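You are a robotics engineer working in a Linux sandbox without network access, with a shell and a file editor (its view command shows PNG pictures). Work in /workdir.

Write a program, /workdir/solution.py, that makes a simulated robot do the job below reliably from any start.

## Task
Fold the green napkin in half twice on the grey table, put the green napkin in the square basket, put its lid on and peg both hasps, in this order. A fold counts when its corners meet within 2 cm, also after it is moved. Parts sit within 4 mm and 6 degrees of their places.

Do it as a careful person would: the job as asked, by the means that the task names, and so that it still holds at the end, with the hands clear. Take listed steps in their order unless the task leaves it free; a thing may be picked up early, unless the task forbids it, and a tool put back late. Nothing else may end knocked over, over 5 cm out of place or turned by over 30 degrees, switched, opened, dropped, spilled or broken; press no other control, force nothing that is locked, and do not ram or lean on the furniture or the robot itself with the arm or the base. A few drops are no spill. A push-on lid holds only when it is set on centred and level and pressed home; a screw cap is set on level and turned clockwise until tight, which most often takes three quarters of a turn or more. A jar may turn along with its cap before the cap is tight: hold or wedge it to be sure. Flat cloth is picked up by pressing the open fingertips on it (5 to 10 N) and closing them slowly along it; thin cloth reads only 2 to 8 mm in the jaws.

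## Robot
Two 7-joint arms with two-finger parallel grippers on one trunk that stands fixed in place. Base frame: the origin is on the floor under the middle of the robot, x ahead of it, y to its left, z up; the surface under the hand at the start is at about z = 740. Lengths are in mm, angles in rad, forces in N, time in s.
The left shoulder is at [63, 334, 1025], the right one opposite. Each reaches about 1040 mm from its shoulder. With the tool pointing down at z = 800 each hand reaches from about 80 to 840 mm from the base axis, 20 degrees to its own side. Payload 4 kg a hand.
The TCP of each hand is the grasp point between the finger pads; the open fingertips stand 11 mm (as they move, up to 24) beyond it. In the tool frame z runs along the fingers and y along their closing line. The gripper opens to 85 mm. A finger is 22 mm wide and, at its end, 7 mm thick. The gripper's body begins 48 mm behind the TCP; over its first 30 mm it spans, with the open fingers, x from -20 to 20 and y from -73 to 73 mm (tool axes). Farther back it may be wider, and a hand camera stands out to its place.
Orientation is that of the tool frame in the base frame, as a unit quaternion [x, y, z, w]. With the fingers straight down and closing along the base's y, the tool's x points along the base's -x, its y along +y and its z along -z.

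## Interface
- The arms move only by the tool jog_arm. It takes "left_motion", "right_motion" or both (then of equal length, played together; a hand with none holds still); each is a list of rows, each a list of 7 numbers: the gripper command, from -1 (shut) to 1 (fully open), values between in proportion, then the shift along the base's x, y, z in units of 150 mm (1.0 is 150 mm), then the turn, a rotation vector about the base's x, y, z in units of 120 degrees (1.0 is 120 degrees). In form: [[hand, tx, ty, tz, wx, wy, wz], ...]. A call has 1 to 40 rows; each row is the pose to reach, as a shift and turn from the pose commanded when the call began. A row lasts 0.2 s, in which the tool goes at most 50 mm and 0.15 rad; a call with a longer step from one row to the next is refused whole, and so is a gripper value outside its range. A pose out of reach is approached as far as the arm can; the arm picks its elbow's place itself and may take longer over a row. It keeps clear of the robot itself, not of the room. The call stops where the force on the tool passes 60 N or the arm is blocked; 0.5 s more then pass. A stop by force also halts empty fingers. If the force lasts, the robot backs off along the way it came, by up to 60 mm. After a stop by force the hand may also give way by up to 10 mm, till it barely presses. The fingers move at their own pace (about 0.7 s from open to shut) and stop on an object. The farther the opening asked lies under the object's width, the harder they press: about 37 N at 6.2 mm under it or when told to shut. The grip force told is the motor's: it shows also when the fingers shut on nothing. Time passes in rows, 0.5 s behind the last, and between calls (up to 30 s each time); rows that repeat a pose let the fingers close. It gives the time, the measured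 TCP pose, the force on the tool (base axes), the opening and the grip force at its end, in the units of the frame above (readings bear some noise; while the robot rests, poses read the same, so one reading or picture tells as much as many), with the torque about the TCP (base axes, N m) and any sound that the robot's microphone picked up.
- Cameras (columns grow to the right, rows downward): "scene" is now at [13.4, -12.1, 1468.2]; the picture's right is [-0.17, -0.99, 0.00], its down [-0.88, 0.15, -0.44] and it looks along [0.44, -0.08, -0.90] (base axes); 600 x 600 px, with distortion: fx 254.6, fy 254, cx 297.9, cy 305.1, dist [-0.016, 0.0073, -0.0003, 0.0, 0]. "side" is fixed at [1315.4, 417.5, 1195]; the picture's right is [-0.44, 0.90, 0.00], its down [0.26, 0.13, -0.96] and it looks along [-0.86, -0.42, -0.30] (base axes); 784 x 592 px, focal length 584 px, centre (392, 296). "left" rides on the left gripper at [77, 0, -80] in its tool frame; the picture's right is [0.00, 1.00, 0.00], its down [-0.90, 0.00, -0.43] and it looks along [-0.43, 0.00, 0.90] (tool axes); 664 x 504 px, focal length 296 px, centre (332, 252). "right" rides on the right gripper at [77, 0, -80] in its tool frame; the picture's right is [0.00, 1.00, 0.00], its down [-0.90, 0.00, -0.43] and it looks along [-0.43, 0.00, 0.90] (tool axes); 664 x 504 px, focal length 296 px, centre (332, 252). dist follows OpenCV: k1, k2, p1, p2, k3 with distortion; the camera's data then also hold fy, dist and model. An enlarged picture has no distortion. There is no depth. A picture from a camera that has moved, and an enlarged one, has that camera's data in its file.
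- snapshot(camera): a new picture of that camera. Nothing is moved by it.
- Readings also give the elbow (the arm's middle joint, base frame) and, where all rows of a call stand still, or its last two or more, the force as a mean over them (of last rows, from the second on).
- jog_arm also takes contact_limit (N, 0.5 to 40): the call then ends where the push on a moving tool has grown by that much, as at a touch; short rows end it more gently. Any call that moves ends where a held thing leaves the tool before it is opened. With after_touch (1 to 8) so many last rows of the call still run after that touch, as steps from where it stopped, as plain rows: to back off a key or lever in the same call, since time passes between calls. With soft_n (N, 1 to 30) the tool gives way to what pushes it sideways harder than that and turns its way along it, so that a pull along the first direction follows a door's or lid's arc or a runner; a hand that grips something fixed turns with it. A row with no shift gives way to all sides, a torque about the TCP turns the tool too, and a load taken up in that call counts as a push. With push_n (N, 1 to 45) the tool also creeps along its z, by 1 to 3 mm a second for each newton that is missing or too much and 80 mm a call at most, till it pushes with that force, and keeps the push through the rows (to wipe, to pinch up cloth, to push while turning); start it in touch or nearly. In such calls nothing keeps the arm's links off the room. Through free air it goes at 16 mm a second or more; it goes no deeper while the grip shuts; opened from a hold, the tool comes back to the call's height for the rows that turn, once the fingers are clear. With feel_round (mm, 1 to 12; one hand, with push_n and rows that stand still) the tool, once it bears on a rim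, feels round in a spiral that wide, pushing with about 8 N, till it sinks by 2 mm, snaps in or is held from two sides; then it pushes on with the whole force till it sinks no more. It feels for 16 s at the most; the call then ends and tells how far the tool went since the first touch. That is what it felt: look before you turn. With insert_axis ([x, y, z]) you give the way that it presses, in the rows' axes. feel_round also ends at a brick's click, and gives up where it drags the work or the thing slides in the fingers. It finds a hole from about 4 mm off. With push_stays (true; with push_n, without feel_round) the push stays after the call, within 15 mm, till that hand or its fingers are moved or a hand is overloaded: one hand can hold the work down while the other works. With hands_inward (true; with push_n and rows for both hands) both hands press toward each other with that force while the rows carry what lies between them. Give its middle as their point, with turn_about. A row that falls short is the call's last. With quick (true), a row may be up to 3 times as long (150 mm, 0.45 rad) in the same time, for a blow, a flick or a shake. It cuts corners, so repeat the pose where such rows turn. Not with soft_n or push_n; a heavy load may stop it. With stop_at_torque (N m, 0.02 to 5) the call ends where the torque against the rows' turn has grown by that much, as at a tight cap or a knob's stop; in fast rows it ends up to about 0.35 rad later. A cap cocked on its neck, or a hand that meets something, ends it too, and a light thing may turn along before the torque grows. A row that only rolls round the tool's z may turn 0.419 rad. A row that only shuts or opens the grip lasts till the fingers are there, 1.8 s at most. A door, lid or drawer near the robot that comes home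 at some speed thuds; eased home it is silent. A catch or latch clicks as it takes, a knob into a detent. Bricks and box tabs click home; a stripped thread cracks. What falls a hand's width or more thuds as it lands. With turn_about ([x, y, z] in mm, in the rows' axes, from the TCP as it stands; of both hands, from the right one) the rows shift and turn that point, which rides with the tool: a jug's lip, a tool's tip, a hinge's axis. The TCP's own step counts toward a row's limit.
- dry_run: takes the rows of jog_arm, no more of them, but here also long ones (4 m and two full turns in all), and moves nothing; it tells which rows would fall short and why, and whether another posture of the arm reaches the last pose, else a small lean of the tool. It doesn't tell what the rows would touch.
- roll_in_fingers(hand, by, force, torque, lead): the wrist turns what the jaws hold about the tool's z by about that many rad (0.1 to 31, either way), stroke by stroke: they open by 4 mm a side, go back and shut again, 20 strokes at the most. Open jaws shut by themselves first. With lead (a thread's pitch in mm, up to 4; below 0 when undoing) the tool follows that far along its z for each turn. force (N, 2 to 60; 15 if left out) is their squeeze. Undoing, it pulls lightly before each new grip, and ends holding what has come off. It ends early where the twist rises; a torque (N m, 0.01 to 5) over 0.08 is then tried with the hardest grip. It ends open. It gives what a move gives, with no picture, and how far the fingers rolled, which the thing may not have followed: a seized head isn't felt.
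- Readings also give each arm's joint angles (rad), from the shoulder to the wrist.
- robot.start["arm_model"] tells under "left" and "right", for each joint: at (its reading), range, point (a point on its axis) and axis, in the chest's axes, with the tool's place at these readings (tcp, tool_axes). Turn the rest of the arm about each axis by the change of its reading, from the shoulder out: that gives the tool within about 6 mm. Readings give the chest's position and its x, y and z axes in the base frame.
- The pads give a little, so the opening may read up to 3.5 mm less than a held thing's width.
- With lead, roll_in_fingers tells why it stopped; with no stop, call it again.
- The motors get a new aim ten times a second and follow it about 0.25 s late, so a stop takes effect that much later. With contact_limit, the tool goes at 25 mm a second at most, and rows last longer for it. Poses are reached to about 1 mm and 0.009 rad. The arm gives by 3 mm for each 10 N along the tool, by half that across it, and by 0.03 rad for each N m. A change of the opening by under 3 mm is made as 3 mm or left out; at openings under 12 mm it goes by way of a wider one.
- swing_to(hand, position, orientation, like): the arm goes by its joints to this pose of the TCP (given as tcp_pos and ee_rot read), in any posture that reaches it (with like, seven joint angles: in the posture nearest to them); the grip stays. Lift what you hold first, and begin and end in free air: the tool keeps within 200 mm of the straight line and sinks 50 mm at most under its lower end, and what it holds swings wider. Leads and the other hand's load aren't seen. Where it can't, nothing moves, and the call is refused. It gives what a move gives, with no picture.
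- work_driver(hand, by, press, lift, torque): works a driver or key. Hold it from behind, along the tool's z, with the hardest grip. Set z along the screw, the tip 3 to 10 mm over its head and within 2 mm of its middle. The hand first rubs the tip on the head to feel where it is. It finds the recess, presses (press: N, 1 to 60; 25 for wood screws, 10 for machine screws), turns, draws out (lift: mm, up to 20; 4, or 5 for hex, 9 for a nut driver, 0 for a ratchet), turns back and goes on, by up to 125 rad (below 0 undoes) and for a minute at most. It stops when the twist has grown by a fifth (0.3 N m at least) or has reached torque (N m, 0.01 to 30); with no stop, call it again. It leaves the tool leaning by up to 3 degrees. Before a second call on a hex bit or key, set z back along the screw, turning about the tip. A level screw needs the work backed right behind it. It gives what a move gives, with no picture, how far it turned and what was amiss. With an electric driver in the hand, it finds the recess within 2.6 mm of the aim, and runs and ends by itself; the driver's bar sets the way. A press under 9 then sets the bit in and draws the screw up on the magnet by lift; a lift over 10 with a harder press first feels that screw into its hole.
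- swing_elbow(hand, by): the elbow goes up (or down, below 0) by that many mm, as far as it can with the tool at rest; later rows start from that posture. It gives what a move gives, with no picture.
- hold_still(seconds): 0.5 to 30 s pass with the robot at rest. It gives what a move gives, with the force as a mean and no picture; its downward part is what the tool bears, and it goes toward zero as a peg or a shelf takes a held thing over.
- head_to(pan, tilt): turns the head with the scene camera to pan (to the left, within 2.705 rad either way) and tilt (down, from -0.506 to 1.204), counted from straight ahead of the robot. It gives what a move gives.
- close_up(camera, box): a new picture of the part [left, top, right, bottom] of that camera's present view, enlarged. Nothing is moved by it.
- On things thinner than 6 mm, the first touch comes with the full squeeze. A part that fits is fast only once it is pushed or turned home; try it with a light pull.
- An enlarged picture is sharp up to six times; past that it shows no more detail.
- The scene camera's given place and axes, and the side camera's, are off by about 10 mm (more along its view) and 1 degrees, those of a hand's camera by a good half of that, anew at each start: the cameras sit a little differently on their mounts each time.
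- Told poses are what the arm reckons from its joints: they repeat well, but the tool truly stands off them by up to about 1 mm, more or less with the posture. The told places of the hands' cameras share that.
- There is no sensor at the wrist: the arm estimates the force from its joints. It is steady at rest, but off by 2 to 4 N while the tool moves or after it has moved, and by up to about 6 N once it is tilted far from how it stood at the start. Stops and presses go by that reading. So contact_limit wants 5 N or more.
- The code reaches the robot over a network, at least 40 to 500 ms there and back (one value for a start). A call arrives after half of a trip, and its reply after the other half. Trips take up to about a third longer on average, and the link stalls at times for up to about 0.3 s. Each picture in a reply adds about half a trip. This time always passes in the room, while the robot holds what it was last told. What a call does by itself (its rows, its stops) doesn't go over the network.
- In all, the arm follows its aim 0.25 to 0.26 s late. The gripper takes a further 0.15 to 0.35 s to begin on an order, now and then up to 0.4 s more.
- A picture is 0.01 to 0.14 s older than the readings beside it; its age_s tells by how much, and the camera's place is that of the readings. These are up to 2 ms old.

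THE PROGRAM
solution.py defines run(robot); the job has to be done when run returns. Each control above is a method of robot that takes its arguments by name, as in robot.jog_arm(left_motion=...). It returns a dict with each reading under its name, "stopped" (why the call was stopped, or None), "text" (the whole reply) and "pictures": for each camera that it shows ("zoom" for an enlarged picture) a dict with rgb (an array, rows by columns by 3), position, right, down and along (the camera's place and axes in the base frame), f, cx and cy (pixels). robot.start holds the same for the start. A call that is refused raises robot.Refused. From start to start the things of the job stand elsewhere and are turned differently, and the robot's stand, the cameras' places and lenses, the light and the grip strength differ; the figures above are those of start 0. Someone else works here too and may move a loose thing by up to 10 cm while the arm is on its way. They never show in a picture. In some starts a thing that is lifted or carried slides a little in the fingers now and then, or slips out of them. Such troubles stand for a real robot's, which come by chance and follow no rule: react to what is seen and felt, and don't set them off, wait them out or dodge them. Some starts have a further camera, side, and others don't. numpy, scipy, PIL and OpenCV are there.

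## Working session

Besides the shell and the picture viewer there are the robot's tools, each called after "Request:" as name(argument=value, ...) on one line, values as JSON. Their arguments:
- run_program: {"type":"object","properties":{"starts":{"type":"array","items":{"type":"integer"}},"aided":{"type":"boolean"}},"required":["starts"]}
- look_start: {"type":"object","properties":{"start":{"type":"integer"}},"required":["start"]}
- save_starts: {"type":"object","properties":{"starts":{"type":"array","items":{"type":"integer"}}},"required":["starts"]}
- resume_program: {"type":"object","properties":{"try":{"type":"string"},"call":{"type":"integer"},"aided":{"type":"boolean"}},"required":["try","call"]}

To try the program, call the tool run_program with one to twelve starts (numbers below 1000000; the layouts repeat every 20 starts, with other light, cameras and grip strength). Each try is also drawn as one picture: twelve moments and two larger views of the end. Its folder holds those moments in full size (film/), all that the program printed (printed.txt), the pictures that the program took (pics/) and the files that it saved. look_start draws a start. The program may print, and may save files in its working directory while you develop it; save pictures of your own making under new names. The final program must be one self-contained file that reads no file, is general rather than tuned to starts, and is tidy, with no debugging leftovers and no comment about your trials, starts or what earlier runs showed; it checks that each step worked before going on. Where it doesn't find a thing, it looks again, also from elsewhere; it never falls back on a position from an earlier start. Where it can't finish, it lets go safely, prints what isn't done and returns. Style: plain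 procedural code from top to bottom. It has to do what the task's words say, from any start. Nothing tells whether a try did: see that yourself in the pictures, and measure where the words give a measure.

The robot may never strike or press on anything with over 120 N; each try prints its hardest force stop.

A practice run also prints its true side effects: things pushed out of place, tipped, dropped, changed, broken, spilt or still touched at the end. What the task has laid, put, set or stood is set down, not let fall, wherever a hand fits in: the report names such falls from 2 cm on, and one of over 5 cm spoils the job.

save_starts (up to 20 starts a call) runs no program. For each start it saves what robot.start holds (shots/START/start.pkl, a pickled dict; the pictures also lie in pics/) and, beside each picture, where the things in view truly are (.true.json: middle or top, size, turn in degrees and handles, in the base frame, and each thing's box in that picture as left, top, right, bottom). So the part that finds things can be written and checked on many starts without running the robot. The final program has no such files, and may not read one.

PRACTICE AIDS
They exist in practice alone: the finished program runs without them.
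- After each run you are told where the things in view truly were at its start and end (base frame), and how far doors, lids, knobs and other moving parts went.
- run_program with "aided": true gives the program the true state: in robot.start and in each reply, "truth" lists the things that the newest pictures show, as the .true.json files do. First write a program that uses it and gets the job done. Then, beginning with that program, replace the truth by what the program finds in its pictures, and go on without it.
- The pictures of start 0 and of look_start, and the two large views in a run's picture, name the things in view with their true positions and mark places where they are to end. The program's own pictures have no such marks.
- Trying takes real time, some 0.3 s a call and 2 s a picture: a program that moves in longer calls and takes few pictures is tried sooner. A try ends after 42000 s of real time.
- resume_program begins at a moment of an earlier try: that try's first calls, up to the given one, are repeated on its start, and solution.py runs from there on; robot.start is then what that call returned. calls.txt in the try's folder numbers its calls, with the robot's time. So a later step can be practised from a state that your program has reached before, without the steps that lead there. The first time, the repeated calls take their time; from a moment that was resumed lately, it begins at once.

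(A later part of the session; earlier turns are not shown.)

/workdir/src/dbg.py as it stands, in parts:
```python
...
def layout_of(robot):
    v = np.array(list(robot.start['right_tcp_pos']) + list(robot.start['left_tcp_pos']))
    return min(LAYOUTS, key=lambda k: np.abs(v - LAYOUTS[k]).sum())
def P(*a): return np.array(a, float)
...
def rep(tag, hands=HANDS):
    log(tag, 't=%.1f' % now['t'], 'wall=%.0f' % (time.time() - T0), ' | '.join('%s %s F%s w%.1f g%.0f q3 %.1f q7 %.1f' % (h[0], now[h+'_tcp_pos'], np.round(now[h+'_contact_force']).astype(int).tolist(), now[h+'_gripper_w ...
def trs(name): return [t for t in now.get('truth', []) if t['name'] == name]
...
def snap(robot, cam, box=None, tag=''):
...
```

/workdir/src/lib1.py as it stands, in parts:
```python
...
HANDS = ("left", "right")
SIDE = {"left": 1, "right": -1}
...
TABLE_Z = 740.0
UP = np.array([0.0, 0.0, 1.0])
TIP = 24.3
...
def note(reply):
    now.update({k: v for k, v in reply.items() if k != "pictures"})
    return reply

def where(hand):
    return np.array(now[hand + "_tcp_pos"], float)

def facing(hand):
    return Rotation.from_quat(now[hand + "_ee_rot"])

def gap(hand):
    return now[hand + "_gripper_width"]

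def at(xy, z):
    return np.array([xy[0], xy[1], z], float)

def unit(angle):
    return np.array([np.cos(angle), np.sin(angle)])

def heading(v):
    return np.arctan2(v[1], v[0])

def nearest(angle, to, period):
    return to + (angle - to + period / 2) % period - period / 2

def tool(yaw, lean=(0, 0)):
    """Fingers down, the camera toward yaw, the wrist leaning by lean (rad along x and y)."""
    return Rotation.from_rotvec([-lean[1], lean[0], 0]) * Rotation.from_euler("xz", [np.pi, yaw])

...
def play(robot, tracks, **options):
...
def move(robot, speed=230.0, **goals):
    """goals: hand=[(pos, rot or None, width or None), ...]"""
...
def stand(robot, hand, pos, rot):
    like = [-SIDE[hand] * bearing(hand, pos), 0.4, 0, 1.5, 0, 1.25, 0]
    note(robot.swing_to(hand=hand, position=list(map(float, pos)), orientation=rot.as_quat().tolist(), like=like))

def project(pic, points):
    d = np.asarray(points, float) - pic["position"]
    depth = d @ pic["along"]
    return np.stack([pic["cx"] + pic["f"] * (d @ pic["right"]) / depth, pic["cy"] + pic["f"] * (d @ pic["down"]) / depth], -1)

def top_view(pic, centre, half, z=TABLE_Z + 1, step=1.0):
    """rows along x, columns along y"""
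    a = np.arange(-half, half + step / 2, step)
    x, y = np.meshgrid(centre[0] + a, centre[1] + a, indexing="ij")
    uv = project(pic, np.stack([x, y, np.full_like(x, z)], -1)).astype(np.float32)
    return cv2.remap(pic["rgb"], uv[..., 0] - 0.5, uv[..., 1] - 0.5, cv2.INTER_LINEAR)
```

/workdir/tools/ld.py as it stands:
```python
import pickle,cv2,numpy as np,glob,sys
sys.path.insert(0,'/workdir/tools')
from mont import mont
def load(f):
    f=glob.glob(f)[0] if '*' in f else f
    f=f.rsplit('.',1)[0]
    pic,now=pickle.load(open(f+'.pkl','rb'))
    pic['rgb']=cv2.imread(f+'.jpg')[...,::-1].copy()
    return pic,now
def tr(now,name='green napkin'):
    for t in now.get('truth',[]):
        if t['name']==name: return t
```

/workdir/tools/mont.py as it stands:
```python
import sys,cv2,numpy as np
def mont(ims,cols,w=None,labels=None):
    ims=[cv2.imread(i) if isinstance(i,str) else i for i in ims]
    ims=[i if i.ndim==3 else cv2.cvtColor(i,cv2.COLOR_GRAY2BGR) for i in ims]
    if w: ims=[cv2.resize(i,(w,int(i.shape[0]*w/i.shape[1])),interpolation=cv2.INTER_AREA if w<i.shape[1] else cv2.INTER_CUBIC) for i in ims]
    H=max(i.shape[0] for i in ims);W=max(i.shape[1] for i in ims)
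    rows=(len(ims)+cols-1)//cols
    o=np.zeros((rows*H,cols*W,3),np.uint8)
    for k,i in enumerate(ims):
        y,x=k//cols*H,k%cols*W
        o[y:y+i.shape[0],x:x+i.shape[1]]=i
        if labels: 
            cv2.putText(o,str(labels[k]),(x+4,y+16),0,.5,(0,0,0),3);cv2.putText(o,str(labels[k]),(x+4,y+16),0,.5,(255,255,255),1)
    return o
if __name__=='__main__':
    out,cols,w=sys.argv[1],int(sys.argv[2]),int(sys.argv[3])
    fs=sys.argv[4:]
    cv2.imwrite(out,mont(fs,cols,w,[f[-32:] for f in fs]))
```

View /workdir/v/a.png

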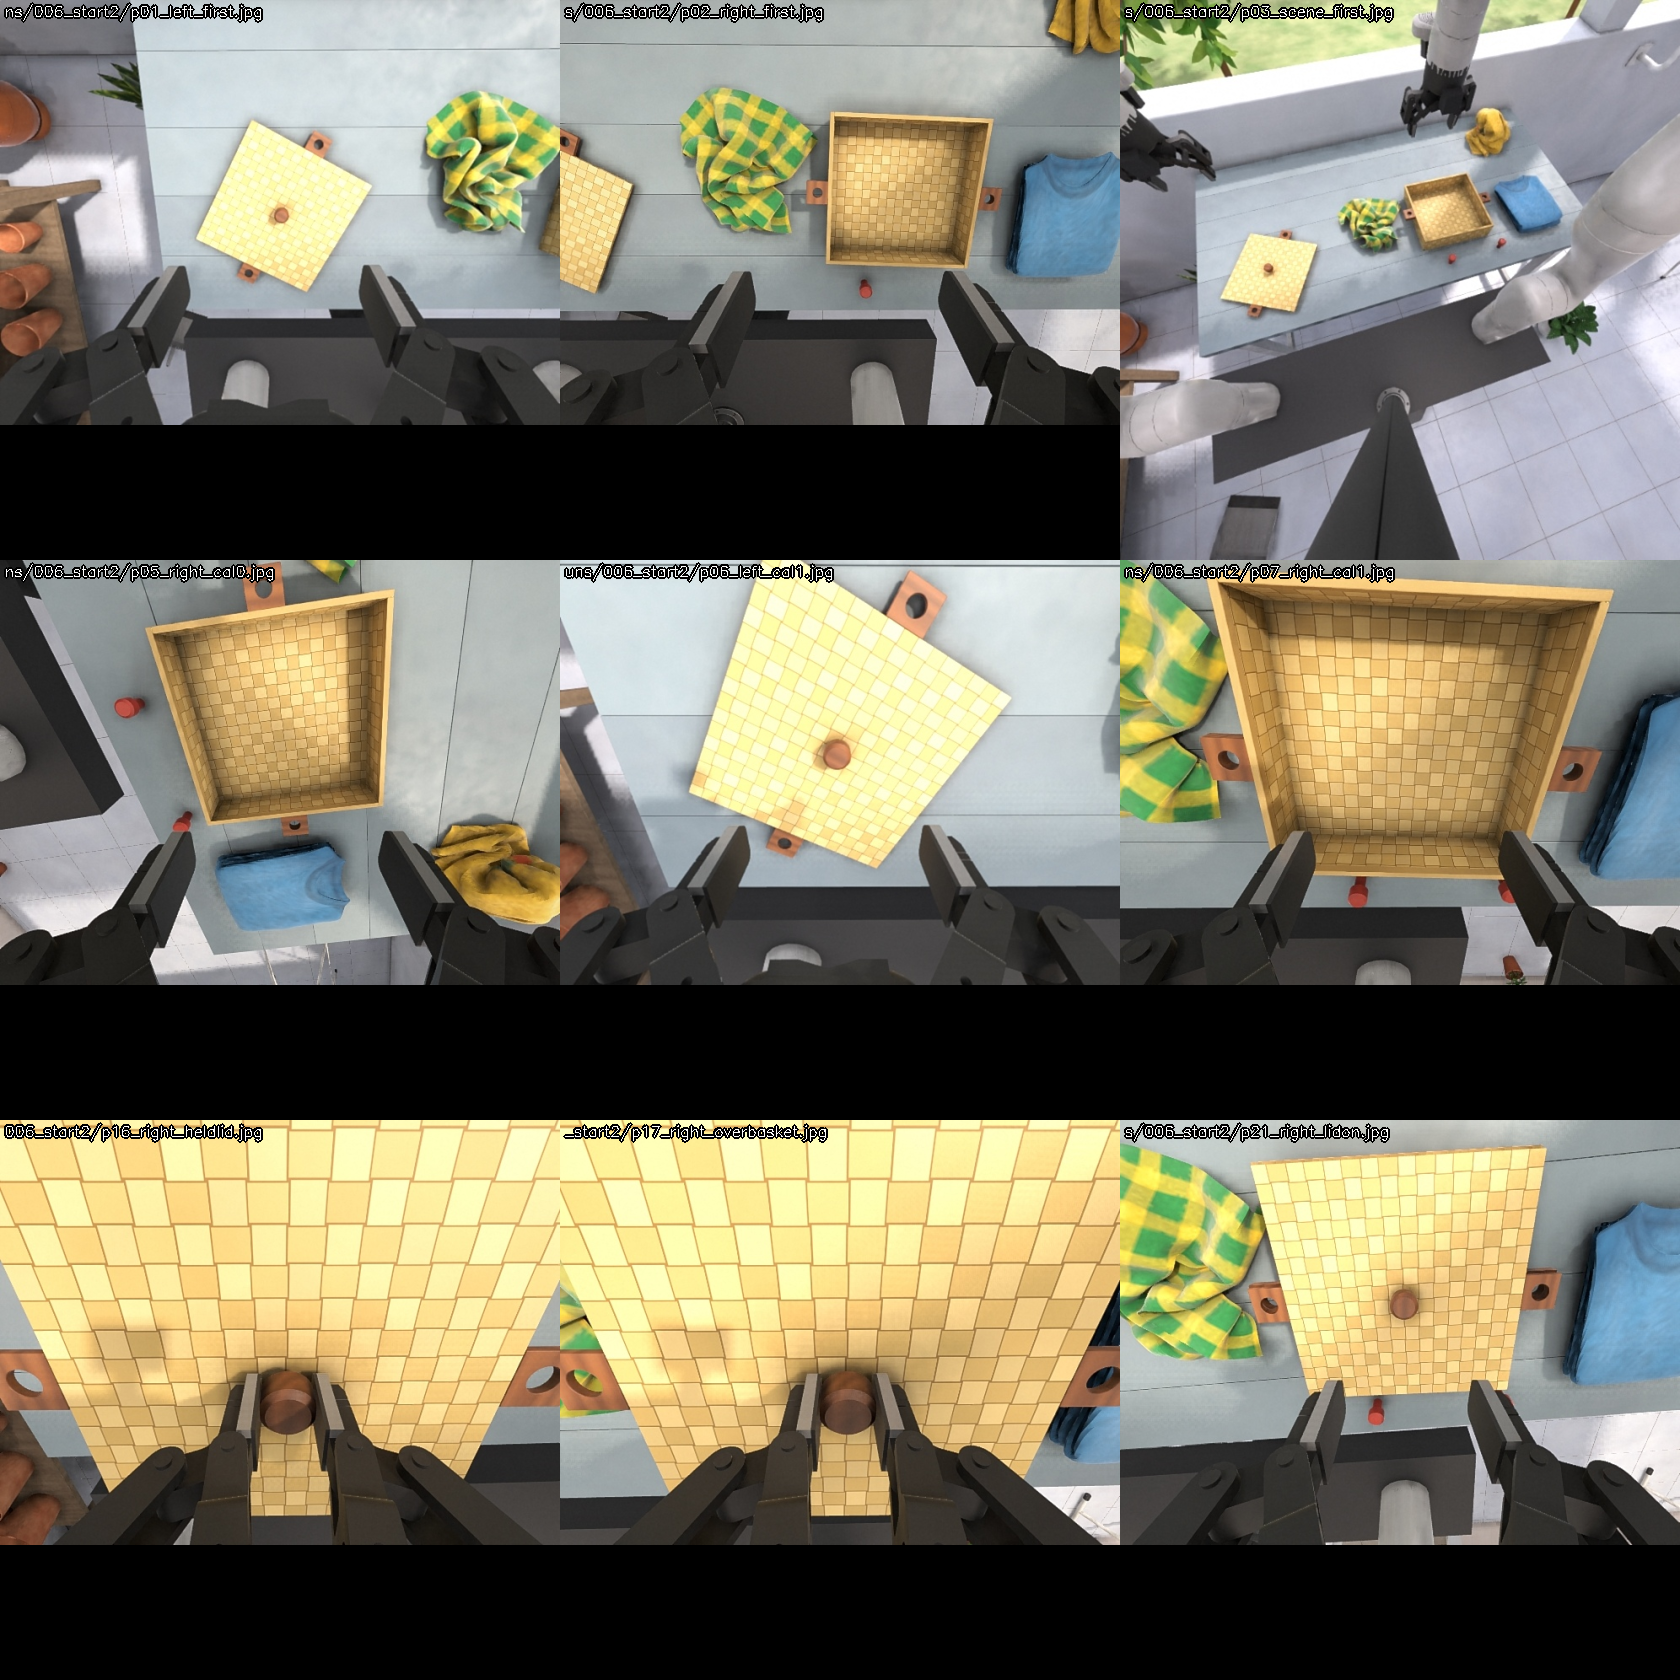

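View /workdir/v/b.png

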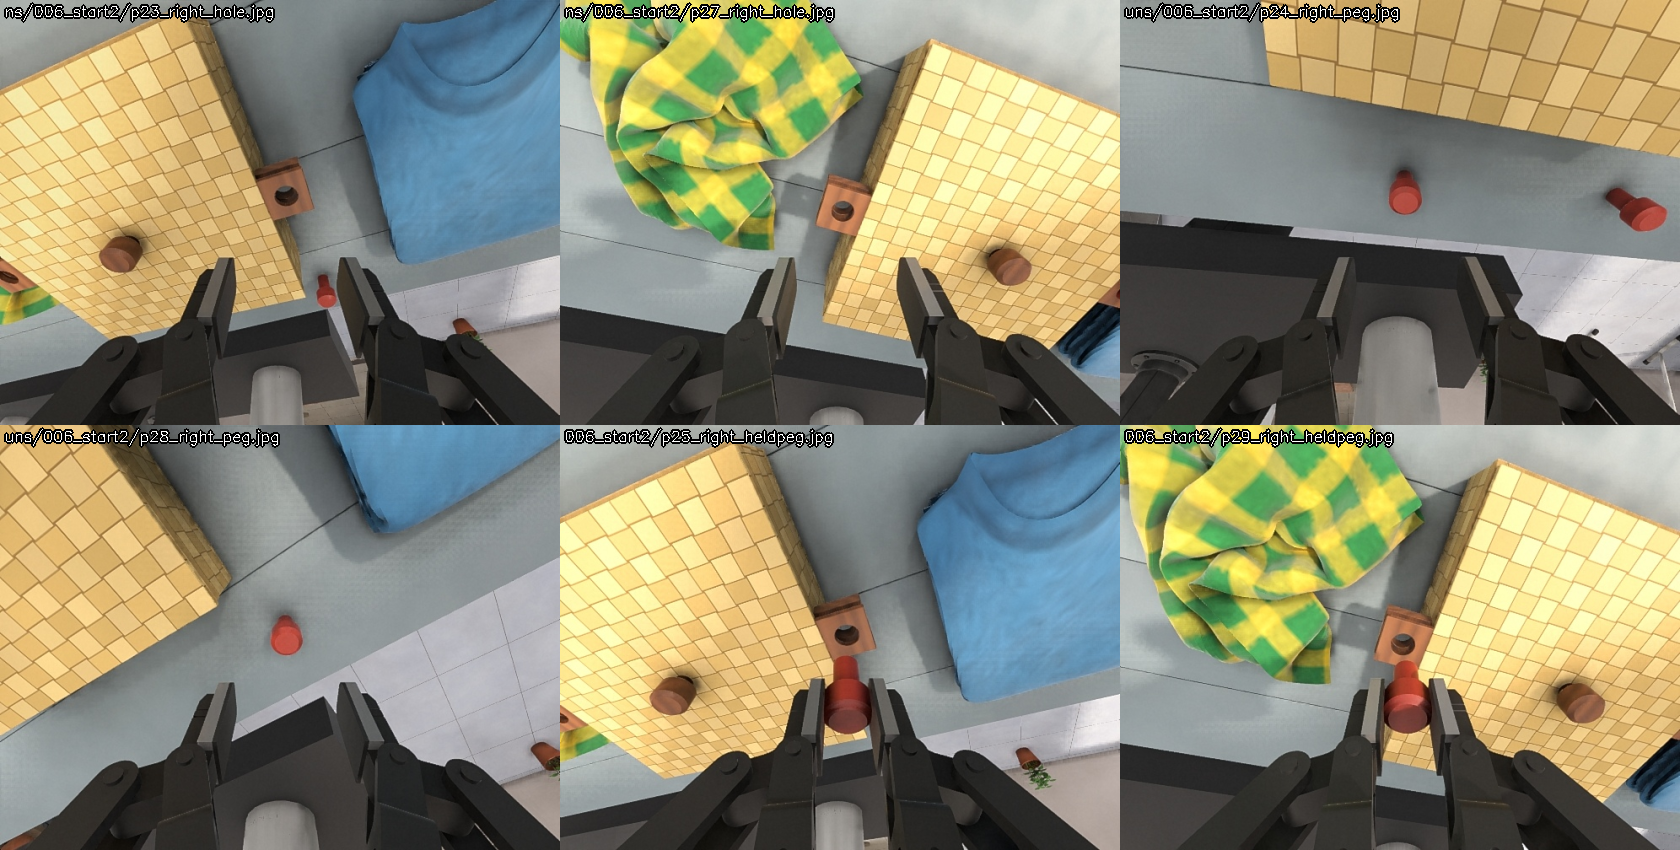

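```bash
cd /workdir && cat > tools/cal.py <<'E'
import sys,glob,time
sys.path.insert(0,'/workdir/tools')
from ld import *
exec(open('/workdir/src/lib1.py').read())
def corrected(pic, error):
    """error: shift (mm) and turn (rad) of the camera in its own axes"""
    axes = np.array([pic["right"], pic["down"], pic["along"]]).T
    right, down, along = (axes @ Rotation.from_rotvec(error[3:]).as_matrix()).T
    return dict(pic, position=pic["position"] + axes @ error[:3], right=right, down=down, along=along)
def rays(pic, uv):
    d = np.outer((uv[:, 0] - pic["cx"]) / pic["f"], pic["right"]) + np.outer((uv[:, 1] - pic["cy"]) / pic["f"], pic["down"]) + pic["along"]
    return d / np.linalg.norm(d, axis=1)[:, None]
def on_plane(pic, uv, z):
    d = rays(pic, uv)
    return pic["position"] + d * ((z - pic["position"][2]) / d[:, 2])[:, None]
def meet(a, ua, b, ub):
    ra, rb = rays(a, ua), rays(b, ub)
    n = np.cross(ra, rb); s = np.linalg.norm(n, axis=1); base = b["position"] - a["position"]
    reach = np.cross(base, rb) * n
    return n @ base / s, a["position"] + ra * (reach.sum(1) / s ** 2)[:, None]
def calibrate(pics, centre, z):
    sift = cv2.SIFT_create(1500, contrastThreshold=0.01)
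    found = []
    for pic in pics:
        view = cv2.cvtColor(top_view(pic, centre, 260, z, 0.8), cv2.COLOR_RGB2GRAY)
        keys, looks = sift.detectAndCompute(view, None)
        xy = np.array([k.pt[::-1] for k in keys]) * 0.8 - 260 + centre
        uv = project(pic, np.c_[xy, np.full(len(xy), z)])
        ok = (uv[:, 0] > 8) & (uv[:, 0] < 656) & (uv[:, 1] > 8) & (uv[:, 1] < 295)
        found.append((uv[ok], xy[ok], looks[ok]))
    pairs = []
    for i in range(len(pics)):
        for j in range(i):
            m = cv2.BFMatcher().knnMatch(found[i][2], found[j][2], k=2)
            a, b = np.array([(p.queryIdx, p.trainIdx) for p, q in m if p.distance < 0.75 * q.distance] or np.zeros((0, 2), int)).T
            near = np.linalg.norm(found[i][1][a] - found[j][1][b], axis=1) < 60
            pairs.append((i, j, found[i][0][a[near]], found[j][0][b[near]]))
    def misses(e):
        cams = [corrected(p, e) for p in pics]
        return np.concatenate([meet(cams[i], a, cams[j], b)[0] for i, j, a, b in pairs] + [e / [15, 15, 15, .03, .03, .03]])
    e = np.zeros(6)
    for scale in (6, 2, 0.5):
        e = least_squares(misses, e, loss="cauchy", f_scale=scale, x_scale=[1, 1, 1, .003, .003, .003]).x
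    r = misses(e)[:-6]
    cams = [corrected(p, e) for p in pics]
    Z = np.concatenate([meet(cams[i], a, cams[j], b)[1][:, 2] for i, j, a, b in pairs])[np.abs(r) < 1]
    return e, [len(p[2]) for p in pairs], (np.abs(r) < 1).sum(), np.median(np.abs(r)), np.percentile(Z, [25, 50, 75])
if __name__=='__main__':
    np.set_printoptions(precision=2,suppress=True,linewidth=200)
    for s in [0, 2, 4, 5, 7, 11, 12, 14, 15, 16, 17, 19]:
        for h,name,z in (('left','plaited lid',752),('right','plaited basket',745)):
            L=[load(f) for f in sorted(glob.glob(f'runs/006_start{s}/*_{h}_cal*.jpg'))]
            c=np.array(tr(L[0][1],name)['centre'][:2])
            t=time.time(); e,n,inl,med,Z=calibrate([l[0] for l in L],c,z)
            print(s,h[0],e[:3],np.degrees(e[3:]),n,inl,'%.2f'%med,Z,'%.1fs'%(time.time()-t))
E
python3 tools/cal.py
```

```text
0 l [-4.86  0.49 -4.08] [ 0.08 -0.26 -0.66] [123, 98, 68, 173, 84, 147] 552 0.22 [742.65 743.19 743.76] 0.6s
0 r [ -1.78 -29.6   69.23] [ 0.34 -0.21 -0.67] [95, 104, 82, 129, 89, 116] 490 0.24 [674.47 675.2  675.87] 0.5s
2 l [ 5.8  -4.28 -1.3 ] [ 0.55 -0.85  1.14] [21, 38, 50, 111, 77, 80] 246 0.41 [745.98 746.82 747.62] 0.5s
2 r [ -3.51  29.82 -68.17] [0.16 0.27 0.35] [81, 86, 98, 91, 113, 101] 473 0.26 [821.03 821.68 822.57] 0.5s
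4 l [  5.6   17.51 -42.78] [ 0.21  0.22 -0.23] [60, 80, 80, 93, 87, 102] 411 0.19 [798.17 798.71 799.16] 0.5s
4 r [ -1.38   2.14 -17.5 ] [ 0.13 -0.04 -0.25] [46, 39, 47, 51, 100, 57] 276 0.28 [754.43 755.25 756.16] 0.5s
5 l [ 0.65 -2.54 -9.42] [ 0.71 -0.05 -0.26] [78, 97, 71, 119, 77, 136] 464 0.23 [767.28 767.81 768.49] 0.5s
5 r [ 4.82 -4.11  0.08] [-0.29 -0.56  0.32] [88, 116, 101, 112, 122, 123] 526 0.30 [729.98 730.93 731.89] 0.5s
7 l [  5.37   2.8  -18.84] [-1.03  0.33  0.23] [62, 84, 90, 99, 110, 108] 450 0.17 [773.26 773.73 774.17] 0.5s
7 r [-4.06 -4.58 -5.08] [-0.05  0.55  0.19] [67, 76, 68, 88, 85, 77] 389 0.22 [741.58 741.98 742.6 ] 0.4s
11 l [  3.49 -26.46  56.83] [-0.07 -0.25  0.75] [85, 97, 96, 114, 70, 112] 468 0.21 [697.96 698.44 699.05] 0.5s
11 r [-2.19 -1.28 -0.36] [ 0.07 -0.29  0.35] [58, 72, 47, 92, 67, 84] 327 0.33 [741.96 742.79 743.73] 0.5s
12 l [ -2.39  32.02 -88.25] [ 0.5  -0.2  -0.39] [144, 143, 101, 185, 115, 159] 707 0.22 [841.37 842.02 842.56] 0.5s
12 r [ -1.07   5.67 -12.24] [ 0.38 -0.6   0.24] [89, 110, 102, 81, 94, 97] 471 0.26 [748.66 749.43 750.32] 0.5s
14 l [ 2.23 -1.36 13.99] [-0.38  0.34  0.15] [80, 95, 95, 147, 78, 164] 542 0.24 [742.91 743.48 744.15] 0.5s
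14 r [ 5.73 -2.34 -3.88] [-0.14 -0.48  0.37] [82, 97, 73, 107, 96, 111] 442 0.28 [740.68 741.52 742.15] 0.5s
15 l [ -8.18  22.48 -41.44] [ 0.94 -0.6   0.03] [80, 89, 80, 105, 81, 101] 452 0.30 [796.75 797.66 798.72] 0.5s
15 r [ -1.39  36.81 -74.59] [-0.07 -0.31  0.05] [136, 136, 128, 149, 117, 159] 672 0.23 [828.79 829.39 830.05] 0.5s
16 l [ -1.74   1.54 -16.41] [ 0.19  0.22 -1.  ] [59, 102, 66, 123, 77, 131] 420 0.27 [779.83 780.49 781.12] 0.5s
16 r [ 2.07 -2.07  2.74] [-0.07 -0.27  0.18] [94, 106, 88, 126, 92, 112] 489 0.29 [744.78 745.51 746.35] 0.5s
17 l [-4.77 -7.34  2.3 ] [ 0.62 -0.08  0.82] [59, 70, 50, 126, 84, 108] 384 0.24 [757.87 758.25 758.84] 0.5s
17 r [ -3.1   19.45 -43.03] [-0.41 -1.17  1.26] [59, 83, 67, 76, 70, 84] 350 0.28 [796.05 796.71 797.54] 0.6s
19 l [-0.29  1.17  0.17] [ 0.21  0.19 -0.08] [60, 88, 108, 85, 63, 85] 402 0.14 [759.46 759.88 760.32] 0.5s
19 r [ 0.46 -2.51 -0.08] [ 0.51 -0.06 -0.31] [103, 111, 123, 120, 90, 133] 521 0.26 [743.13 743.74 744.48] 0.5s
```

```bash
cd /workdir && cat >> src/lib1.py <<'E'

camera_error = {"left": np.zeros(6), "right": np.zeros(6)}

def corrected(pic, error):
    """The picture with its camera shifted (mm) and turned (rad) in its own axes."""
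    axes = np.array([pic["right"], pic["down"], pic["along"]]).T
    right, down, along = (axes @ Rotation.from_rotvec(error[3:]).as_matrix()).T
    return dict(pic, position=pic["position"] + axes @ error[:3], right=right, down=down, along=along)

def on_plane(pic, uv, z):
    rays = np.outer(uv[:, 0] - pic["cx"], pic["right"]) + np.outer(uv[:, 1] - pic["cy"], pic["down"]) + pic["f"] * np.asarray(pic["along"])
    return (pic["position"] + rays * ((z - pic["position"][2]) / rays[:, 2])[:, None])[:, :2]

def mount_error(pics, centre, z):
    sift = cv2.SIFT_create(1500, contrastThreshold=0.01)
    found = []
    for pic in pics:
        keys, looks = sift.detectAndCompute(cv2.cvtColor(top_view(pic, centre, 200, z, 0.8), cv2.COLOR_RGB2GRAY), None)
        xy = (np.array([k.pt[::-1] for k in keys]) - 0.25) * 0.8 - 200 + centre
        uv = project(pic, np.c_[xy, np.full(len(xy), z)])
        seen = (uv > 8).all(1) & (uv < (656, 295)).all(1)
        found.append((uv[seen], xy[seen], looks[seen]))
    pairs = []
    for i in range(len(pics)):
        for j in range(i):
            best = cv2.BFMatcher().knnMatch(found[i][2], found[j][2], k=2)
            a, b = np.array([(p.queryIdx, p.trainIdx) for p, q in best if p.distance < 0.75 * q.distance], int).reshape(-1, 2).T
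            near = np.linalg.norm(found[i][1][a] - found[j][1][b], axis=1) < 45
            pairs.append((i, j, found[i][0][a[near]], found[j][0][b[near]]))

    def misses(error):
        cams = [corrected(pic, error) for pic in pics]
        return np.concatenate([(on_plane(cams[i], a, z) - on_plane(cams[j], b, z)).ravel() for i, j, a, b in pairs])

    error = np.zeros(6)
    for scale in (6, 2, 0.5):
        error = least_squares(misses, error, loss="cauchy", f_scale=scale, x_scale=[1, 1, 1, .003, .003, .003]).x
    r = np.linalg.norm(misses(error).reshape(-1, 2), axis=1)
    return error, (r < 1.5).sum(), len(r)
E
cat > tools/cal.py <<'E'
import sys,glob,time
sys.path.insert(0,'/workdir/tools')
from ld import *
exec(open('/workdir/src/lib1.py').read())
np.set_printoptions(precision=1,suppress=True,linewidth=200)
E={}
def blob(pic,c,z,test):
    v=top_view(pic,c,30,z,.25).astype(float); m=test(*v.transpose(2,0,1))
    if m.sum()<50: return np.full(2,np.nan)
    return np.argwhere(m).mean(0)*.25-30
for s in [0, 2, 4, 5, 7, 11, 12, 14, 15, 16, 17, 19]:
    for h,name,z in (('left','plaited lid',752),('right','plaited basket',745)):
        L=[load(f) for f in sorted(glob.glob(f'runs/006_start{s}/*_{h}_cal*.jpg'))]
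        c=np.array(tr(L[0][1],name)['centre'][:2])
        e,a,b=mount_error([l[0] for l in L],c,z)
        e3,_,_=mount_error([l[0] for l in L[:3]],c,z)
        E[s,h]=e
        out=[]
        for f in sorted(glob.glob(f'runs/006_start{s}/*_{h}_knob.jpg')):
            pic,nw=load(f); t=tr(nw,'plaited lid')
            for ee in (e,e3): out.append(blob(corrected(pic,ee),np.array(t['centre'][:2]),771,lambda r,g,b:g<.72*r))
        for f in sorted(glob.glob(f'runs/006_start{s}/*_{h}_peg.jpg')):
            pic,nw=load(f); t=min([t for t in nw['truth'] if t['name']=='basket peg'],key=lambda t:np.linalg.norm(np.array(t['centre'])-nw['right_tcp_pos'])+(t['centre'][2]>770)*999)
            out.append(blob(corrected(pic,e),np.array(t['centre'][:2]),767,lambda r,g,b:(g<.6*r)&(b>.7*g)))
        print(s,h[0],e[:3],np.degrees(e[3:]),'d3',(e3-e)[:3],a,b,*out)
pickle.dump(E,open('/workdir/v/cal006.pkl','wb'))
E
python3 tools/cal.py
```

```text
0 l [ -5.2   4.5 -11.7] [ 0.1 -0.2 -0.8] d3 [-2.9  0.3 -0.4] 538 635 [6.2 6.4] [6.  6.6]
0 r [-1.2  0.5  7.1] [ 0.4 -0.4 -0.3] d3 [16.2  1.5 -0.7] 481 583 [5.1 1.1] [5.2 0. ] [-1.5 -1. ] [-1.5  0.4]
2 l [ 5.5 -2.2 -6.3] [ 0.5 -0.8  1.1] d3 [-15.3  -0.4   1. ] 246 361 [1.9 0.6] [2.3 1. ]
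2 r [-1.9 -2.8  1.6] [ 0.2 -0.1  0.8] d3 [-4.2  1.1 -0.8] 454 570 [ 2.  -0.2] [ 1.5 -0.4] [-1.2 -1.5] [-1.6  0.1]
4 l [ 5.9 -2.9 -0.8] [0.1 0.1 0.2] d3 [-19.3  -0.5  -0. ] 454 544 [1.4 2.6] [1.3 3.2]
4 r [-1.6 -2.3 -8.6] [ 0.1  0.  -0.3] d3 [-9.2  0.  -0.2] 238 327 [3.3 1.7] [3.3 1.9] [-1.9 -0.2] [-1.8  1.1]
5 l [ 0.  -9.3  4.4] [ 0.7  0.1 -0.5] d3 [22.2  3.1  0.7] 421 502 [ 4.3 -0.9] [ 3.9 -1.8]
5 r [  4.2   2.2 -13.7] [-0.3 -0.4  0.1] d3 [-7.6  1.4 -2.3] 501 643 [1.8 0.4] [1.4 0.2] [-0.3 -0.6] [-0.4 -0.7]
7 l [ 5.8 -6.6  0.6] [-1.   0.2  0.5] d3 [14.5  2.4  0.6] 453 532 [1.3 0.3] [0.8 0.3]
7 r [-4.4 -3.1 -7.5] [-0.   0.6  0.1] d3 [ 3.  -0.1 -0.1] 371 432 [2.3 2.2] [2.3 2.2] [-1.  -0.1] [-0.9  1.2]
11 l [ 3.4 -3.5  7.9] [-0.1 -0.3  1. ] d3 [-47.4  10.6   9. ] 478 536 [3.2 4.7] [-0.4  7.3]
11 r [-1.3 -0.4 -3.1] [ 0.  -0.5  0.6] d3 [ 2.4  0.1 -0.7] 326 410 [3.6 1. ] [3.6 0.9] [-1.  -1.8] [-1.9 -0.7]
12 l [-3.2 -8.  -7.4] [ 0.3 -0.1 -0.4] d3 [14.7  0.9  1.4] 661 794 [-3.8 -3. ] [-4.5 -2.5]
12 r [-0.8  3.8 -9. ] [ 0.4 -0.7  0.3] d3 [ 7.6  0.6 -0.4] 465 552 [ 3.9 -2.2] [ 3.6 -2.9] [-2.1 -2.1] [-2.7 -0.9]
14 l [2.7 2.3 6.1] [-0.4  0.2  0.3] d3 [36.1 11.2  5.1] 548 663 [ 3.  -1.3] [ 1.9 -2. ]
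14 r [ 6.2 -0.9 -7.2] [-0.2 -0.6  0.6] d3 [39.5  9.1  7.4] 447 558 [2.8 2. ] [ 4.8 -0. ] [-1.6 -1.3] [-1.2 -0. ]
15 l [-10.4   3.   -0.3] [ 0.9 -0.1 -0.5] d3 [46.4 11.1  7.4] 413 496 [-0.   1.3] [-0.8 -0.2]
15 r [-0.9 -0.4  1. ] [-0.3 -0.4 -0. ] d3 [11.2  0.4  1.1] 631 761 [1.2 0.3] [1.4 0.2] [-0.2  0.3] [-1.8  0. ]
16 l [ -1.9 -11.3   9.1] [ 0.1  0.2 -0.8] d3 [-20.    3.2   0.9] 395 483 [0.  0.1] [-0.8 -0. ]
16 r [ 0.3 -2.1  3. ] [-0.   0.2 -0.5] d3 [-1.5  0.3 -0.4] 499 621 [-0.6  1.3] [-0.7  1.2] [-1.2 -0.4] [-1.8  0.7]
17 l [ -4.5 -10.1   8.1] [ 0.6 -0.1  1. ] d3 [-36.    7.7   3.6] 377 458 [4.7 2.6] [2.3 5.4]
17 r [-5.6 -3.2  3.3] [-0.5 -0.5  0.4] d3 [-8.7 -0.1  1.8] 363 440 [0.  2.6] [0.1 3. ] [-1.3 -1.5] [-3.3 -0.5]
19 l [-0.4 -2.2  7.1] [ 0.2  0.2 -0.1] d3 [25.   4.9  2.1] 484 554 [4.4 2.7] [4.1 0.7]
19 r [ 0.4 -1.9 -1.1] [ 0.5 -0.1 -0.3] d3 [-11.2   0.7   0.7] 524 652 [4.5 1.1] [4.4 1.6] [-1.8 -0.8] [-1.9  0.7]
```

```bash
cd /workdir && cat > src/cloth.py <<'E'
NAPKIN = 360.0
VIEW = 330

def photo(robot, hand, tag=''):
    return corrected(snap(robot, hand, tag=tag), camera_error[hand])

def square(centre, yaw, long, wide):
    return np.array([centre + a * long / 2 * unit(yaw) + b * wide / 2 * unit(yaw + np.pi / 2) for a, b in ((1, 1), (1, -1), (-1, -1), (-1, 1))])

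def paint(shape, polygons):
    mask = np.zeros(shape, np.uint8)
    for p in polygons:
        cv2.fillConvexPoly(mask, cv2.convexHull(np.round(np.asarray(p)[:, ::-1]).astype(np.int32)), 1)
    return mask

def disc(radius):
    return cv2.getStructuringElement(cv2.MORPH_ELLIPSE, (2 * radius + 1, 2 * radius + 1))

def outlines(things):
    return [square(c, yaw, *size) for c, yaw in things for size in ((236, 236), (304, 44))]

def tints(view):
    """Red and blue against green, with the table's grey as 1."""
    rgb = cv2.GaussianBlur(view.astype(np.float32), (0, 0), 1) + 3
    red, blue = rgb[..., 0] / rgb[..., 1], rgb[..., 2] / rgb[..., 1]
    grey = (rgb[..., 1] > 70) & (np.abs(red - 0.93) < 0.2) & (np.abs(blue - 1.05) < 0.2)
    return red / np.median(red[grey]), blue / np.median(blue[grey]), rgb[..., 1]

def cloth_in(pic, centre, things):
    red, blue, light = tints(top_view(pic, centre, VIEW))
    coloured = (np.minimum(red, blue) < 0.68) & (blue < 0.93) & (light > 20)
    hidden = [np.r_[p, on_plane(pic, project(pic, np.c_[p, np.full(4, top)]), TABLE_Z)] for thing, top in things for p in outlines([thing])]
    coloured &= cv2.dilate(paint(red.shape, [p - centre + VIEW for p in hidden]), disc(3)) == 0
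    green = cv2.morphologyEx((coloured & (red < 0.8)).astype(np.uint8), cv2.MORPH_OPEN, disc(1))
    return coloured & (cv2.dilate(green, disc(26)) > 0)

def survey(robot, y, things, tag='top'):
    centre = np.array([480.0, y])
    move(robot, **{h: [(at(centre + (0, SIDE[h] * 130), 1050), tool(SIDE[h] * np.pi / 2), 50)] for h in HANDS})
    left, right = (cloth_in(photo(robot, h, tag), centre, things) for h in HANDS)
    mask = cv2.morphologyEx(np.c_[right[:, :VIEW], left[:, VIEW:]].astype(np.uint8), cv2.MORPH_OPEN, disc(1))
    rim = max(cv2.findContours(mask, cv2.RETR_EXTERNAL, cv2.CHAIN_APPROX_NONE)[0], key=cv2.contourArea)
    return rim[:, 0, ::-1] + centre - VIEW

def area(rim):
    return cv2.contourArea(rim.astype(np.float32))

def raster(rim, origin, yaw, size, polygons=()):
    """The outline filled in, rows along yaw, with origin in the middle."""
    axes = np.array([unit(yaw), unit(yaw + np.pi / 2)]).T
    mask = np.zeros((2 * size + 1, 2 * size + 1), np.uint8)
    cv2.fillPoly(mask, [np.round(((rim - origin) @ axes + size)[:, ::-1]).astype(np.int32)], 1)
    return mask, paint(mask.shape, [(p - origin) @ axes + size for p in polygons]), axes

def far_corner(rim, side, yaw, width, things):
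    mask, blocked, axes = raster(rim, rim.mean(0), yaw, 330, outlines(things))
    fits = cv2.erode(mask, np.ones((int(width) + 25, 29), np.uint8)) > cv2.dilate(blocked, np.ones((int(width) + 80, 57), np.uint8))
    spots = np.argwhere(fits) - 330
    return rim.mean(0) + axes @ spots[np.argmax(spots @ unit(side * 0.95))]

def skew(rim):
    return nearest(np.radians(cv2.minAreaRect(rim.astype(np.float32))[2]), 0, np.pi / 2)

def pinch(robot, spots, width, force=8, floor=TABLE_Z):
    reach = TIP - 57.15 + np.sqrt(57.15 ** 2 - (width / 2 - 5) ** 2)
    move(robot, **{h: [(at(p, 860), tool(yaw), width), (at(p, floor + reach + 3),)] for h, (p, yaw) in spots.items()})
    play(robot, {h: [(where(h), facing(h), w) for w in [width] * 2 + [0] * 4] for h in spots}, push_n=force); rep('PINCH', spots)
    start = {h: at(p, where(h)[2]) for h, (p, yaw) in spots.items()}
    move(robot, **{h: [(start[h] + 45 * UP,)] for h in spots}); rep('lifted', spots)
    return all(gap(h) > 1.4 for h in spots)

def let_go(robot, hands):
    move(robot, **{h: [(at(where(h), TABLE_Z + TIP + 18),), (None, None, 50), (None,), (at(where(h), 880),)] for h in hands})

def tip_of(hand):
    return where(hand) + TIP * facing(hand).apply(UP)

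def pair(middle, span, z, line, lean=(0, 0)):
    """Poses of both hands with their fingertips span apart; line points from the right one to the left one."""
    poses = {}
    for h in HANDS:
        rot = tool(line if h == "left" else line + np.pi, lean)
        poses[h] = at(middle + SIDE[h] * span / 2 * unit(line), z) - TIP * rot.apply(UP), rot
    return poses

def carry(robot, poses, **options):
    return move(robot, **{h: [p[h] for p in poses] for h in HANDS}, **options)

def spread(robot, rim, lane, things):
    yaw = np.clip(skew(rim), -0.35, 0.35) if area(rim) > 0.5 * NAPKIN ** 2 else 0
    width = 45 if area(rim) > 0.5 * NAPKIN ** 2 else 55
    spots = {h: (far_corner(rim, SIDE[h], yaw, width, things), yaw + SIDE[h] * np.pi / 2) for h in HANDS}
    log('spots', spots)
    if not pinch(robot, spots, width):
        return let_go(robot, HANDS)
    span = np.linalg.norm((where("left") - where("right"))[:2]) - 5
    hang, lean = np.array([715, lane]), (-0.6, 0)
    carry(robot, [pair(hang, span, 1110, np.pi / 2, lean)]); rep('up')
    carry(robot, [pair(hang, 345, 1110, np.pi / 2, lean)], contact_limit=5); rep('stretch')
    span = np.linalg.norm(tip_of("left") - tip_of("right")) - 5
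    snap(robot, 'scene', tag='taut')
    carry(robot, [pair(hang, span, 1095, np.pi / 2, lean), pair(hang - (95, 0), span, 1045, np.pi / 2, (-0.45, 0)), pair(hang - (390, 0), span, 758, np.pi / 2)], speed=200); rep('laid')
    move(robot, **{h: [(None, None, 40), (None,), (where(h) + 70 * UP,)] for h in HANDS})

def edge_line(rim, origin, along, low, high):
    """A point and direction of the rim's straight edge that passes near origin."""
    d = rim - origin
    near = rim[(d @ along > low) & (d @ along < high) & (np.abs(d @ [-along[1], along[0]]) < 25)]
    if len(near) < 20:
        return origin, along
    vx, vy, x, y = cv2.fitLine(near.astype(np.float32), cv2.DIST_HUBER, 1, 0.01, 0.01).ravel()
    return np.array([x, y]), np.array([vx, vy]) * np.sign(np.dot([vx, vy], along))

def crossing(a, b):
    return a[0] + a[1] * np.linalg.solve(np.c_[a[1], -b[1]], b[0] - a[0])[0]

def flat_half(rim):
    """The middles of the side edges if the far half lies flat, else None."""
    yaw = skew(rim)
    tips = {h: rim[np.argmax(rim @ unit(yaw + SIDE[h] * np.pi / 4))] for h in HANDS}
    yaw = heading(tips["left"] - tips["right"]) - np.pi / 2
    far = edge_line(rim, tips["right"], unit(yaw + np.pi / 2), 25, 335)
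    sides = {h: edge_line(rim, tips[h], -unit(yaw), 25, 215) for h in HANDS}
    corners = {h: crossing(far, sides[h]) for h in HANDS}
    middles = {h: corners[h] + NAPKIN / 2 * sides[h][1] for h in HANDS}
    frame = [corners["left"], corners["right"], corners["right"] + 215 * sides["right"][1], corners["left"] + 215 * sides["left"][1]]
    points = np.concatenate([np.linspace(frame[i], frame[(i + 1) % 4], 40) for i in (3, 0, 1)])
    stray = max(abs(cv2.pointPolygonTest(rim.astype(np.float32), tuple(map(float, p)), True)) for p in points)
    widths = [np.linalg.norm(p["left"] - p["right"]) for p in (corners, middles)]
    log('FLAT stray %.1f' % stray, np.round(widths), 'area %.2f' % (area(rim) / NAPKIN ** 2), np.round(list(corners.values())).tolist())
    return middles if stray < 8 and min(widths) > NAPKIN - 12 and area(rim) > 0.74 * NAPKIN ** 2 else None

def fold(robot, middles, inset, end, line, drag):
    """Pinches the fold's line at its ends, lifts till both halves hang and lays them down together."""
    across = heading(middles["left"] - middles["right"])
    spots = {h: (middles[h] - SIDE[h] * inset[h] * unit(across), across + (h == "right") * np.pi) for h in HANDS}
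    log('spots', spots)
    if not pinch(robot, spots, 45, 9):
        return let_go(robot, HANDS)
    span = np.linalg.norm(spots["left"][0] - spots["right"][0])
    middle = (spots["left"][0] + spots["right"][0]) / 2
    way = unit(drag)
    carry(robot, [pair(middle, span, 950, across), pair(end - 225 * way, span + 1, 940, line)]); rep('hanging')
    note(robot.hold_still(seconds=1)); snap(robot, 'scene', tag='hang'); snap(robot, 'side', tag='hang')
    lean = V['lean'] * way
    carry(robot, [pair(end - 225 * way, span, 912, line), pair(end - 140 * way, span, 872, line), pair(end - 15 * way, span, 755, line, lean), pair(end, span, 748 + 8 * V['lean'], line, lean)], speed=150); rep('laid')
    snap(robot, 'left', tag='laid')
    move(robot, speed=100, **{h: [(None, None, 24), (None,), (where(h) + at(45 * way, 2),), (where(h) + at(55 * way, 60),)] for h in HANDS})
    return True
E
cat > src/exp5.py <<'E'
V = {}
def corners_log(tag):
    t = tr()
    if not t: return
    c = np.array(t['own_corners']); d = np.linalg.norm(c[:, None] - c, axis=2)
    log('##', tag, c.astype(int).tolist(), 'open', t['lies_open'], 'top', t['top_z'], 'dist', np.sort(d[np.triu_indices(4, 1)]).round().astype(int).tolist())
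def calibrate(robot, targets):
    pics = {h: [] for h in HANDS}
    for d, z, yaw in [((-70, 0), 1050, 0), ((0, 70), 980, -1.2), ((30, 0), 920, 0), ((0, -70), 980, 1.3)]:
        move(robot, **{h: [(at(targets[h][0] + np.array(d) * (1, SIDE[h]), z), tool(yaw * SIDE[h]))] for h in HANDS})
        for h in HANDS: pics[h].append(snap(robot, h, tag='cal'))
    for h in HANDS:
        camera_error[h], good, total = mount_error(pics[h], *targets[h]); log('CAL', h, camera_error[h].round(3), good, total)
def pose_of(name):
    t = tr(name=name); return P(*t['centre'][:2]), np.radians(t['yaw'] + 90)
def run(robot):
    note(robot.start)
    k = layout_of(robot)
    v = STARTS.index(k)
    V.update(lean=[0, 0.35][v % 2], close=[0, np.pi / 2][v // 2 % 2], W=[85, 60, 85][v // 4], off=[0, 0, 25][v // 4])
    log('layout', k, V)
    lid = pose_of('plaited lid'); basket = pose_of('plaited basket'); nap = P(*tr()['centre'][:2]); pegs = [t['centre'] for t in trs('basket peg')]
    for h in HANDS:
        stand(robot, h, P(480, SIDE[h] * 260, 1090), tool(0, (-0.2, 0)))
    calibrate(robot, {'left': (lid[0], 752), 'right': (basket[0], 745)})
    lane = max([p[:, 1].max() for p in outlines([basket])] + [p[1] + 30 for p in pegs]) + 215
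    for attempt in range(3):
        snap(robot, 'left'); lid = pose_of('plaited lid')
        park = P(max(lid[0][0], 420), lane + 180 + 35 + 118)
        turn = nearest(-lid[1], 0, np.pi)
        if np.linalg.norm(lid[0] - park) < 10 and abs(turn) < 0.1: break
        move(robot, left=[(at(lid[0], 860), tool(-turn / 2 + 0.3), 60)]); snap(robot, 'left', tag='knob'); lid = pose_of('plaited lid')
        move(robot, left=[(at(lid[0], 830),), (at(lid[0], 781),), (None, None, 0)])
        move(robot, left=[(at(lid[0], 795),), (at(park, 795),), (None, tool(turn / 2 + 0.3)), (at(park, 782),)]); rep('lid down', ['left'])
        move(robot, left=[(None, None, 60), (at(where('left'), 900),)])
    snap(robot, 'right'); basket = pose_of('plaited basket')
    things = [(lid, 752), (basket, 800)]; flat = [lid, basket]
    y = nap[1]
    middles = None
    for it in range(5):
        rim = survey(robot, y, things); corners_log('survey %d' % it)
        middles = flat_half(rim) if it else None
        if middles or it == 4: break
        spread(robot, rim, lane, flat)
        y = lane
    if not middles: return
    if not fold(robot, middles, {'left': 16, 'right': 16}, P(400, lane), np.pi / 2, np.pi): return
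    rim = survey(robot, lane, things, 'fold1'); corners_log('FOLD1')
    (cx, cy), size, angle = cv2.minAreaRect(rim.astype(np.float32)); log('rect', cx, cy, size, angle)
    yaw = skew(rim); c = P(cx, cy)
    middles = {h: c + SIDE[h] * min(size) / 2 * unit(yaw) for h in HANDS}
    move(robot, left=[(at(c + (90, 130), 950), tool(0))], right=[(at(c + (-90, -130), 950), tool(0.3))])
    move(robot, left=[(at(c + (90, 30), 900), tool(0))], right=[(at(c + (-90, -30), 900), tool(3.0))]); rep('turned')
    if not fold(robot, middles, {'left': 16, 'right': 18}, P(480, lane - 110), 0, -np.pi / 2): return
    move(robot, left=[(P(520, lane + 130, 1000), tool(0))], right=[(P(400, lane - 200, 1000), tool(1.5))])
    rim = survey(robot, lane, things, 'fold2'); corners_log('FOLD2')
    (cx, cy), size, angle = cv2.minAreaRect(rim.astype(np.float32)); log('rect', cx, cy, size, angle)
    yaw = skew(rim); c = P(cx, cy)
    off = V['off'] * (unit(yaw) + unit(yaw + np.pi / 2))
    hand_yaw = yaw + V['close']
    move(robot, left=[(P(480, lane + 260, 1000), tool(1.2))], right=[(at(c + off, 900), tool(hand_yaw))])
    ok = pinch(robot, {'right': (c + off, hand_yaw)}, V['W'], 10, TABLE_Z + 3)
    move(robot, right=[(at(c + off, 900),)]); snap(robot, 'side', [230, 250, 480, 440], tag='carry'); snap(robot, 'right', tag='carry'); corners_log('CARRY')
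    turn = nearest(basket[1] - yaw, 0, np.pi / 2)
    goal = basket[0] + Rotation.from_euler('z', turn).apply(at(off, 0))[:2]
    move(robot, speed=150, right=[(at(goal, 900), tool(hand_yaw + turn)), (at(goal, 777),)]); rep('in basket', ['right'])
    snap(robot, 'right', tag='down'); corners_log('DOWN')
    play(robot, {'right': [(where('right'), facing('right'), w) for w in [0, 0, V['W'], V['W']]]}, push_n=5); rep('opened', ['right'])
    move(robot, right=[(at(goal, 950),)])
    snap(robot, 'right', tag='end'); corners_log('END')
STARTS = [0, 1, 3, 4, 6, 8, 9, 10, 12, 13, 16, 19]
E
cat src/lib1.py src/dbg.py src/cloth.py src/exp5.py > solution.py; python3 -m py_compile solution.py
cat > /tmp/t.py <<'E'
import sys,os
sys.path.insert(0,'/workdir/tools')
from ld import *
os.chdir('/tmp')
exec(open('/workdir/src/lib1.py').read()); exec(open('/workdir/src/cloth.py').read())
log=print
ims=[]
for f in sorted(glob.glob('/workdir/runs/005_start*/p02_left_top.jpg'))[:6]+sorted(glob.glob('/workdir/runs/005_start*/p07_left_top.jpg'))[3:9]:
    pic,nw=load(f); c=np.array(tr(nw)['centre'][:2])
    things=[((np.array(t['centre'][:2]),np.radians(t['yaw']+90)),t['foot_top_z'][1] if 'bas' in t['name'] else 752) for t in nw['truth'] if t['name'] in('plaited lid','plaited basket')]
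    m=cloth_in(pic,c,things).astype(np.uint8)
    rim=max(cv2.findContours(m,0,1)[0],key=cv2.contourArea)[:,0,::-1]+c-VIEW
    v=top_view(pic,c,VIEW)[...,::-1].copy()
    cv2.polylines(v,[(rim-c+VIEW)[:,::-1].astype(np.int32)],True,(0,0,255),1)
    for s in(1,-1):
        p=far_corner(rim,s,0,55,[t[0] for t in things])-c+VIEW
        cv2.rectangle(v,(int(p[1]-11),int(p[0]-34)),(int(p[1]+11),int(p[0]+34)),(255,0,255),2)
    flat_half(rim)
    ims.append(v[::-1,::-1][110:-110,110:-110])
cv2.imwrite('/workdir/v/a.png',mont(ims,4,330))
E
python3 /tmp/t.py
```

```text
FLAT stray 64.7 [300. 174.] area 0.29 [[728.0, 116.0], [624.0, -165.0]]
FLAT stray 40.9 [184. 149.] area 0.27 [[731.0, 103.0], [672.0, -71.0]]
FLAT stray 170.7 [407. 239.] area 0.31 [[702.0, 297.0], [686.0, -109.0]]
FLAT stray 40.2 [234. 120.] area 0.23 [[643.0, 173.0], [580.0, -53.0]]
FLAT stray 33.6 [230. 150.] area 0.31 [[707.0, 84.0], [627.0, -131.0]]
FLAT stray 39.0 [231. 135.] area 0.28 [[563.0, 56.0], [466.0, -155.0]]
FLAT stray 33.4 [206. 179.] area 0.40 [[680.0, 248.0], [620.0, 51.0]]
FLAT stray 49.2 [326. 290.] area 0.59 [[554.0, 266.0], [723.0, -13.0]]
FLAT stray 34.0 [141. 178.] area 0.29 [[715.0, 335.0], [664.0, 204.0]]
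FLAT stray 14.9 [308. 288.] area 0.62 [[556.0, 255.0], [562.0, -53.0]]
FLAT stray 16.6 [271. 284.] area 0.56 [[593.0, 264.0], [569.0, -6.0]]
FLAT stray 26.8 [333. 319.] area 0.72 [[629.0, 216.0], [630.0, -118.0]]
```

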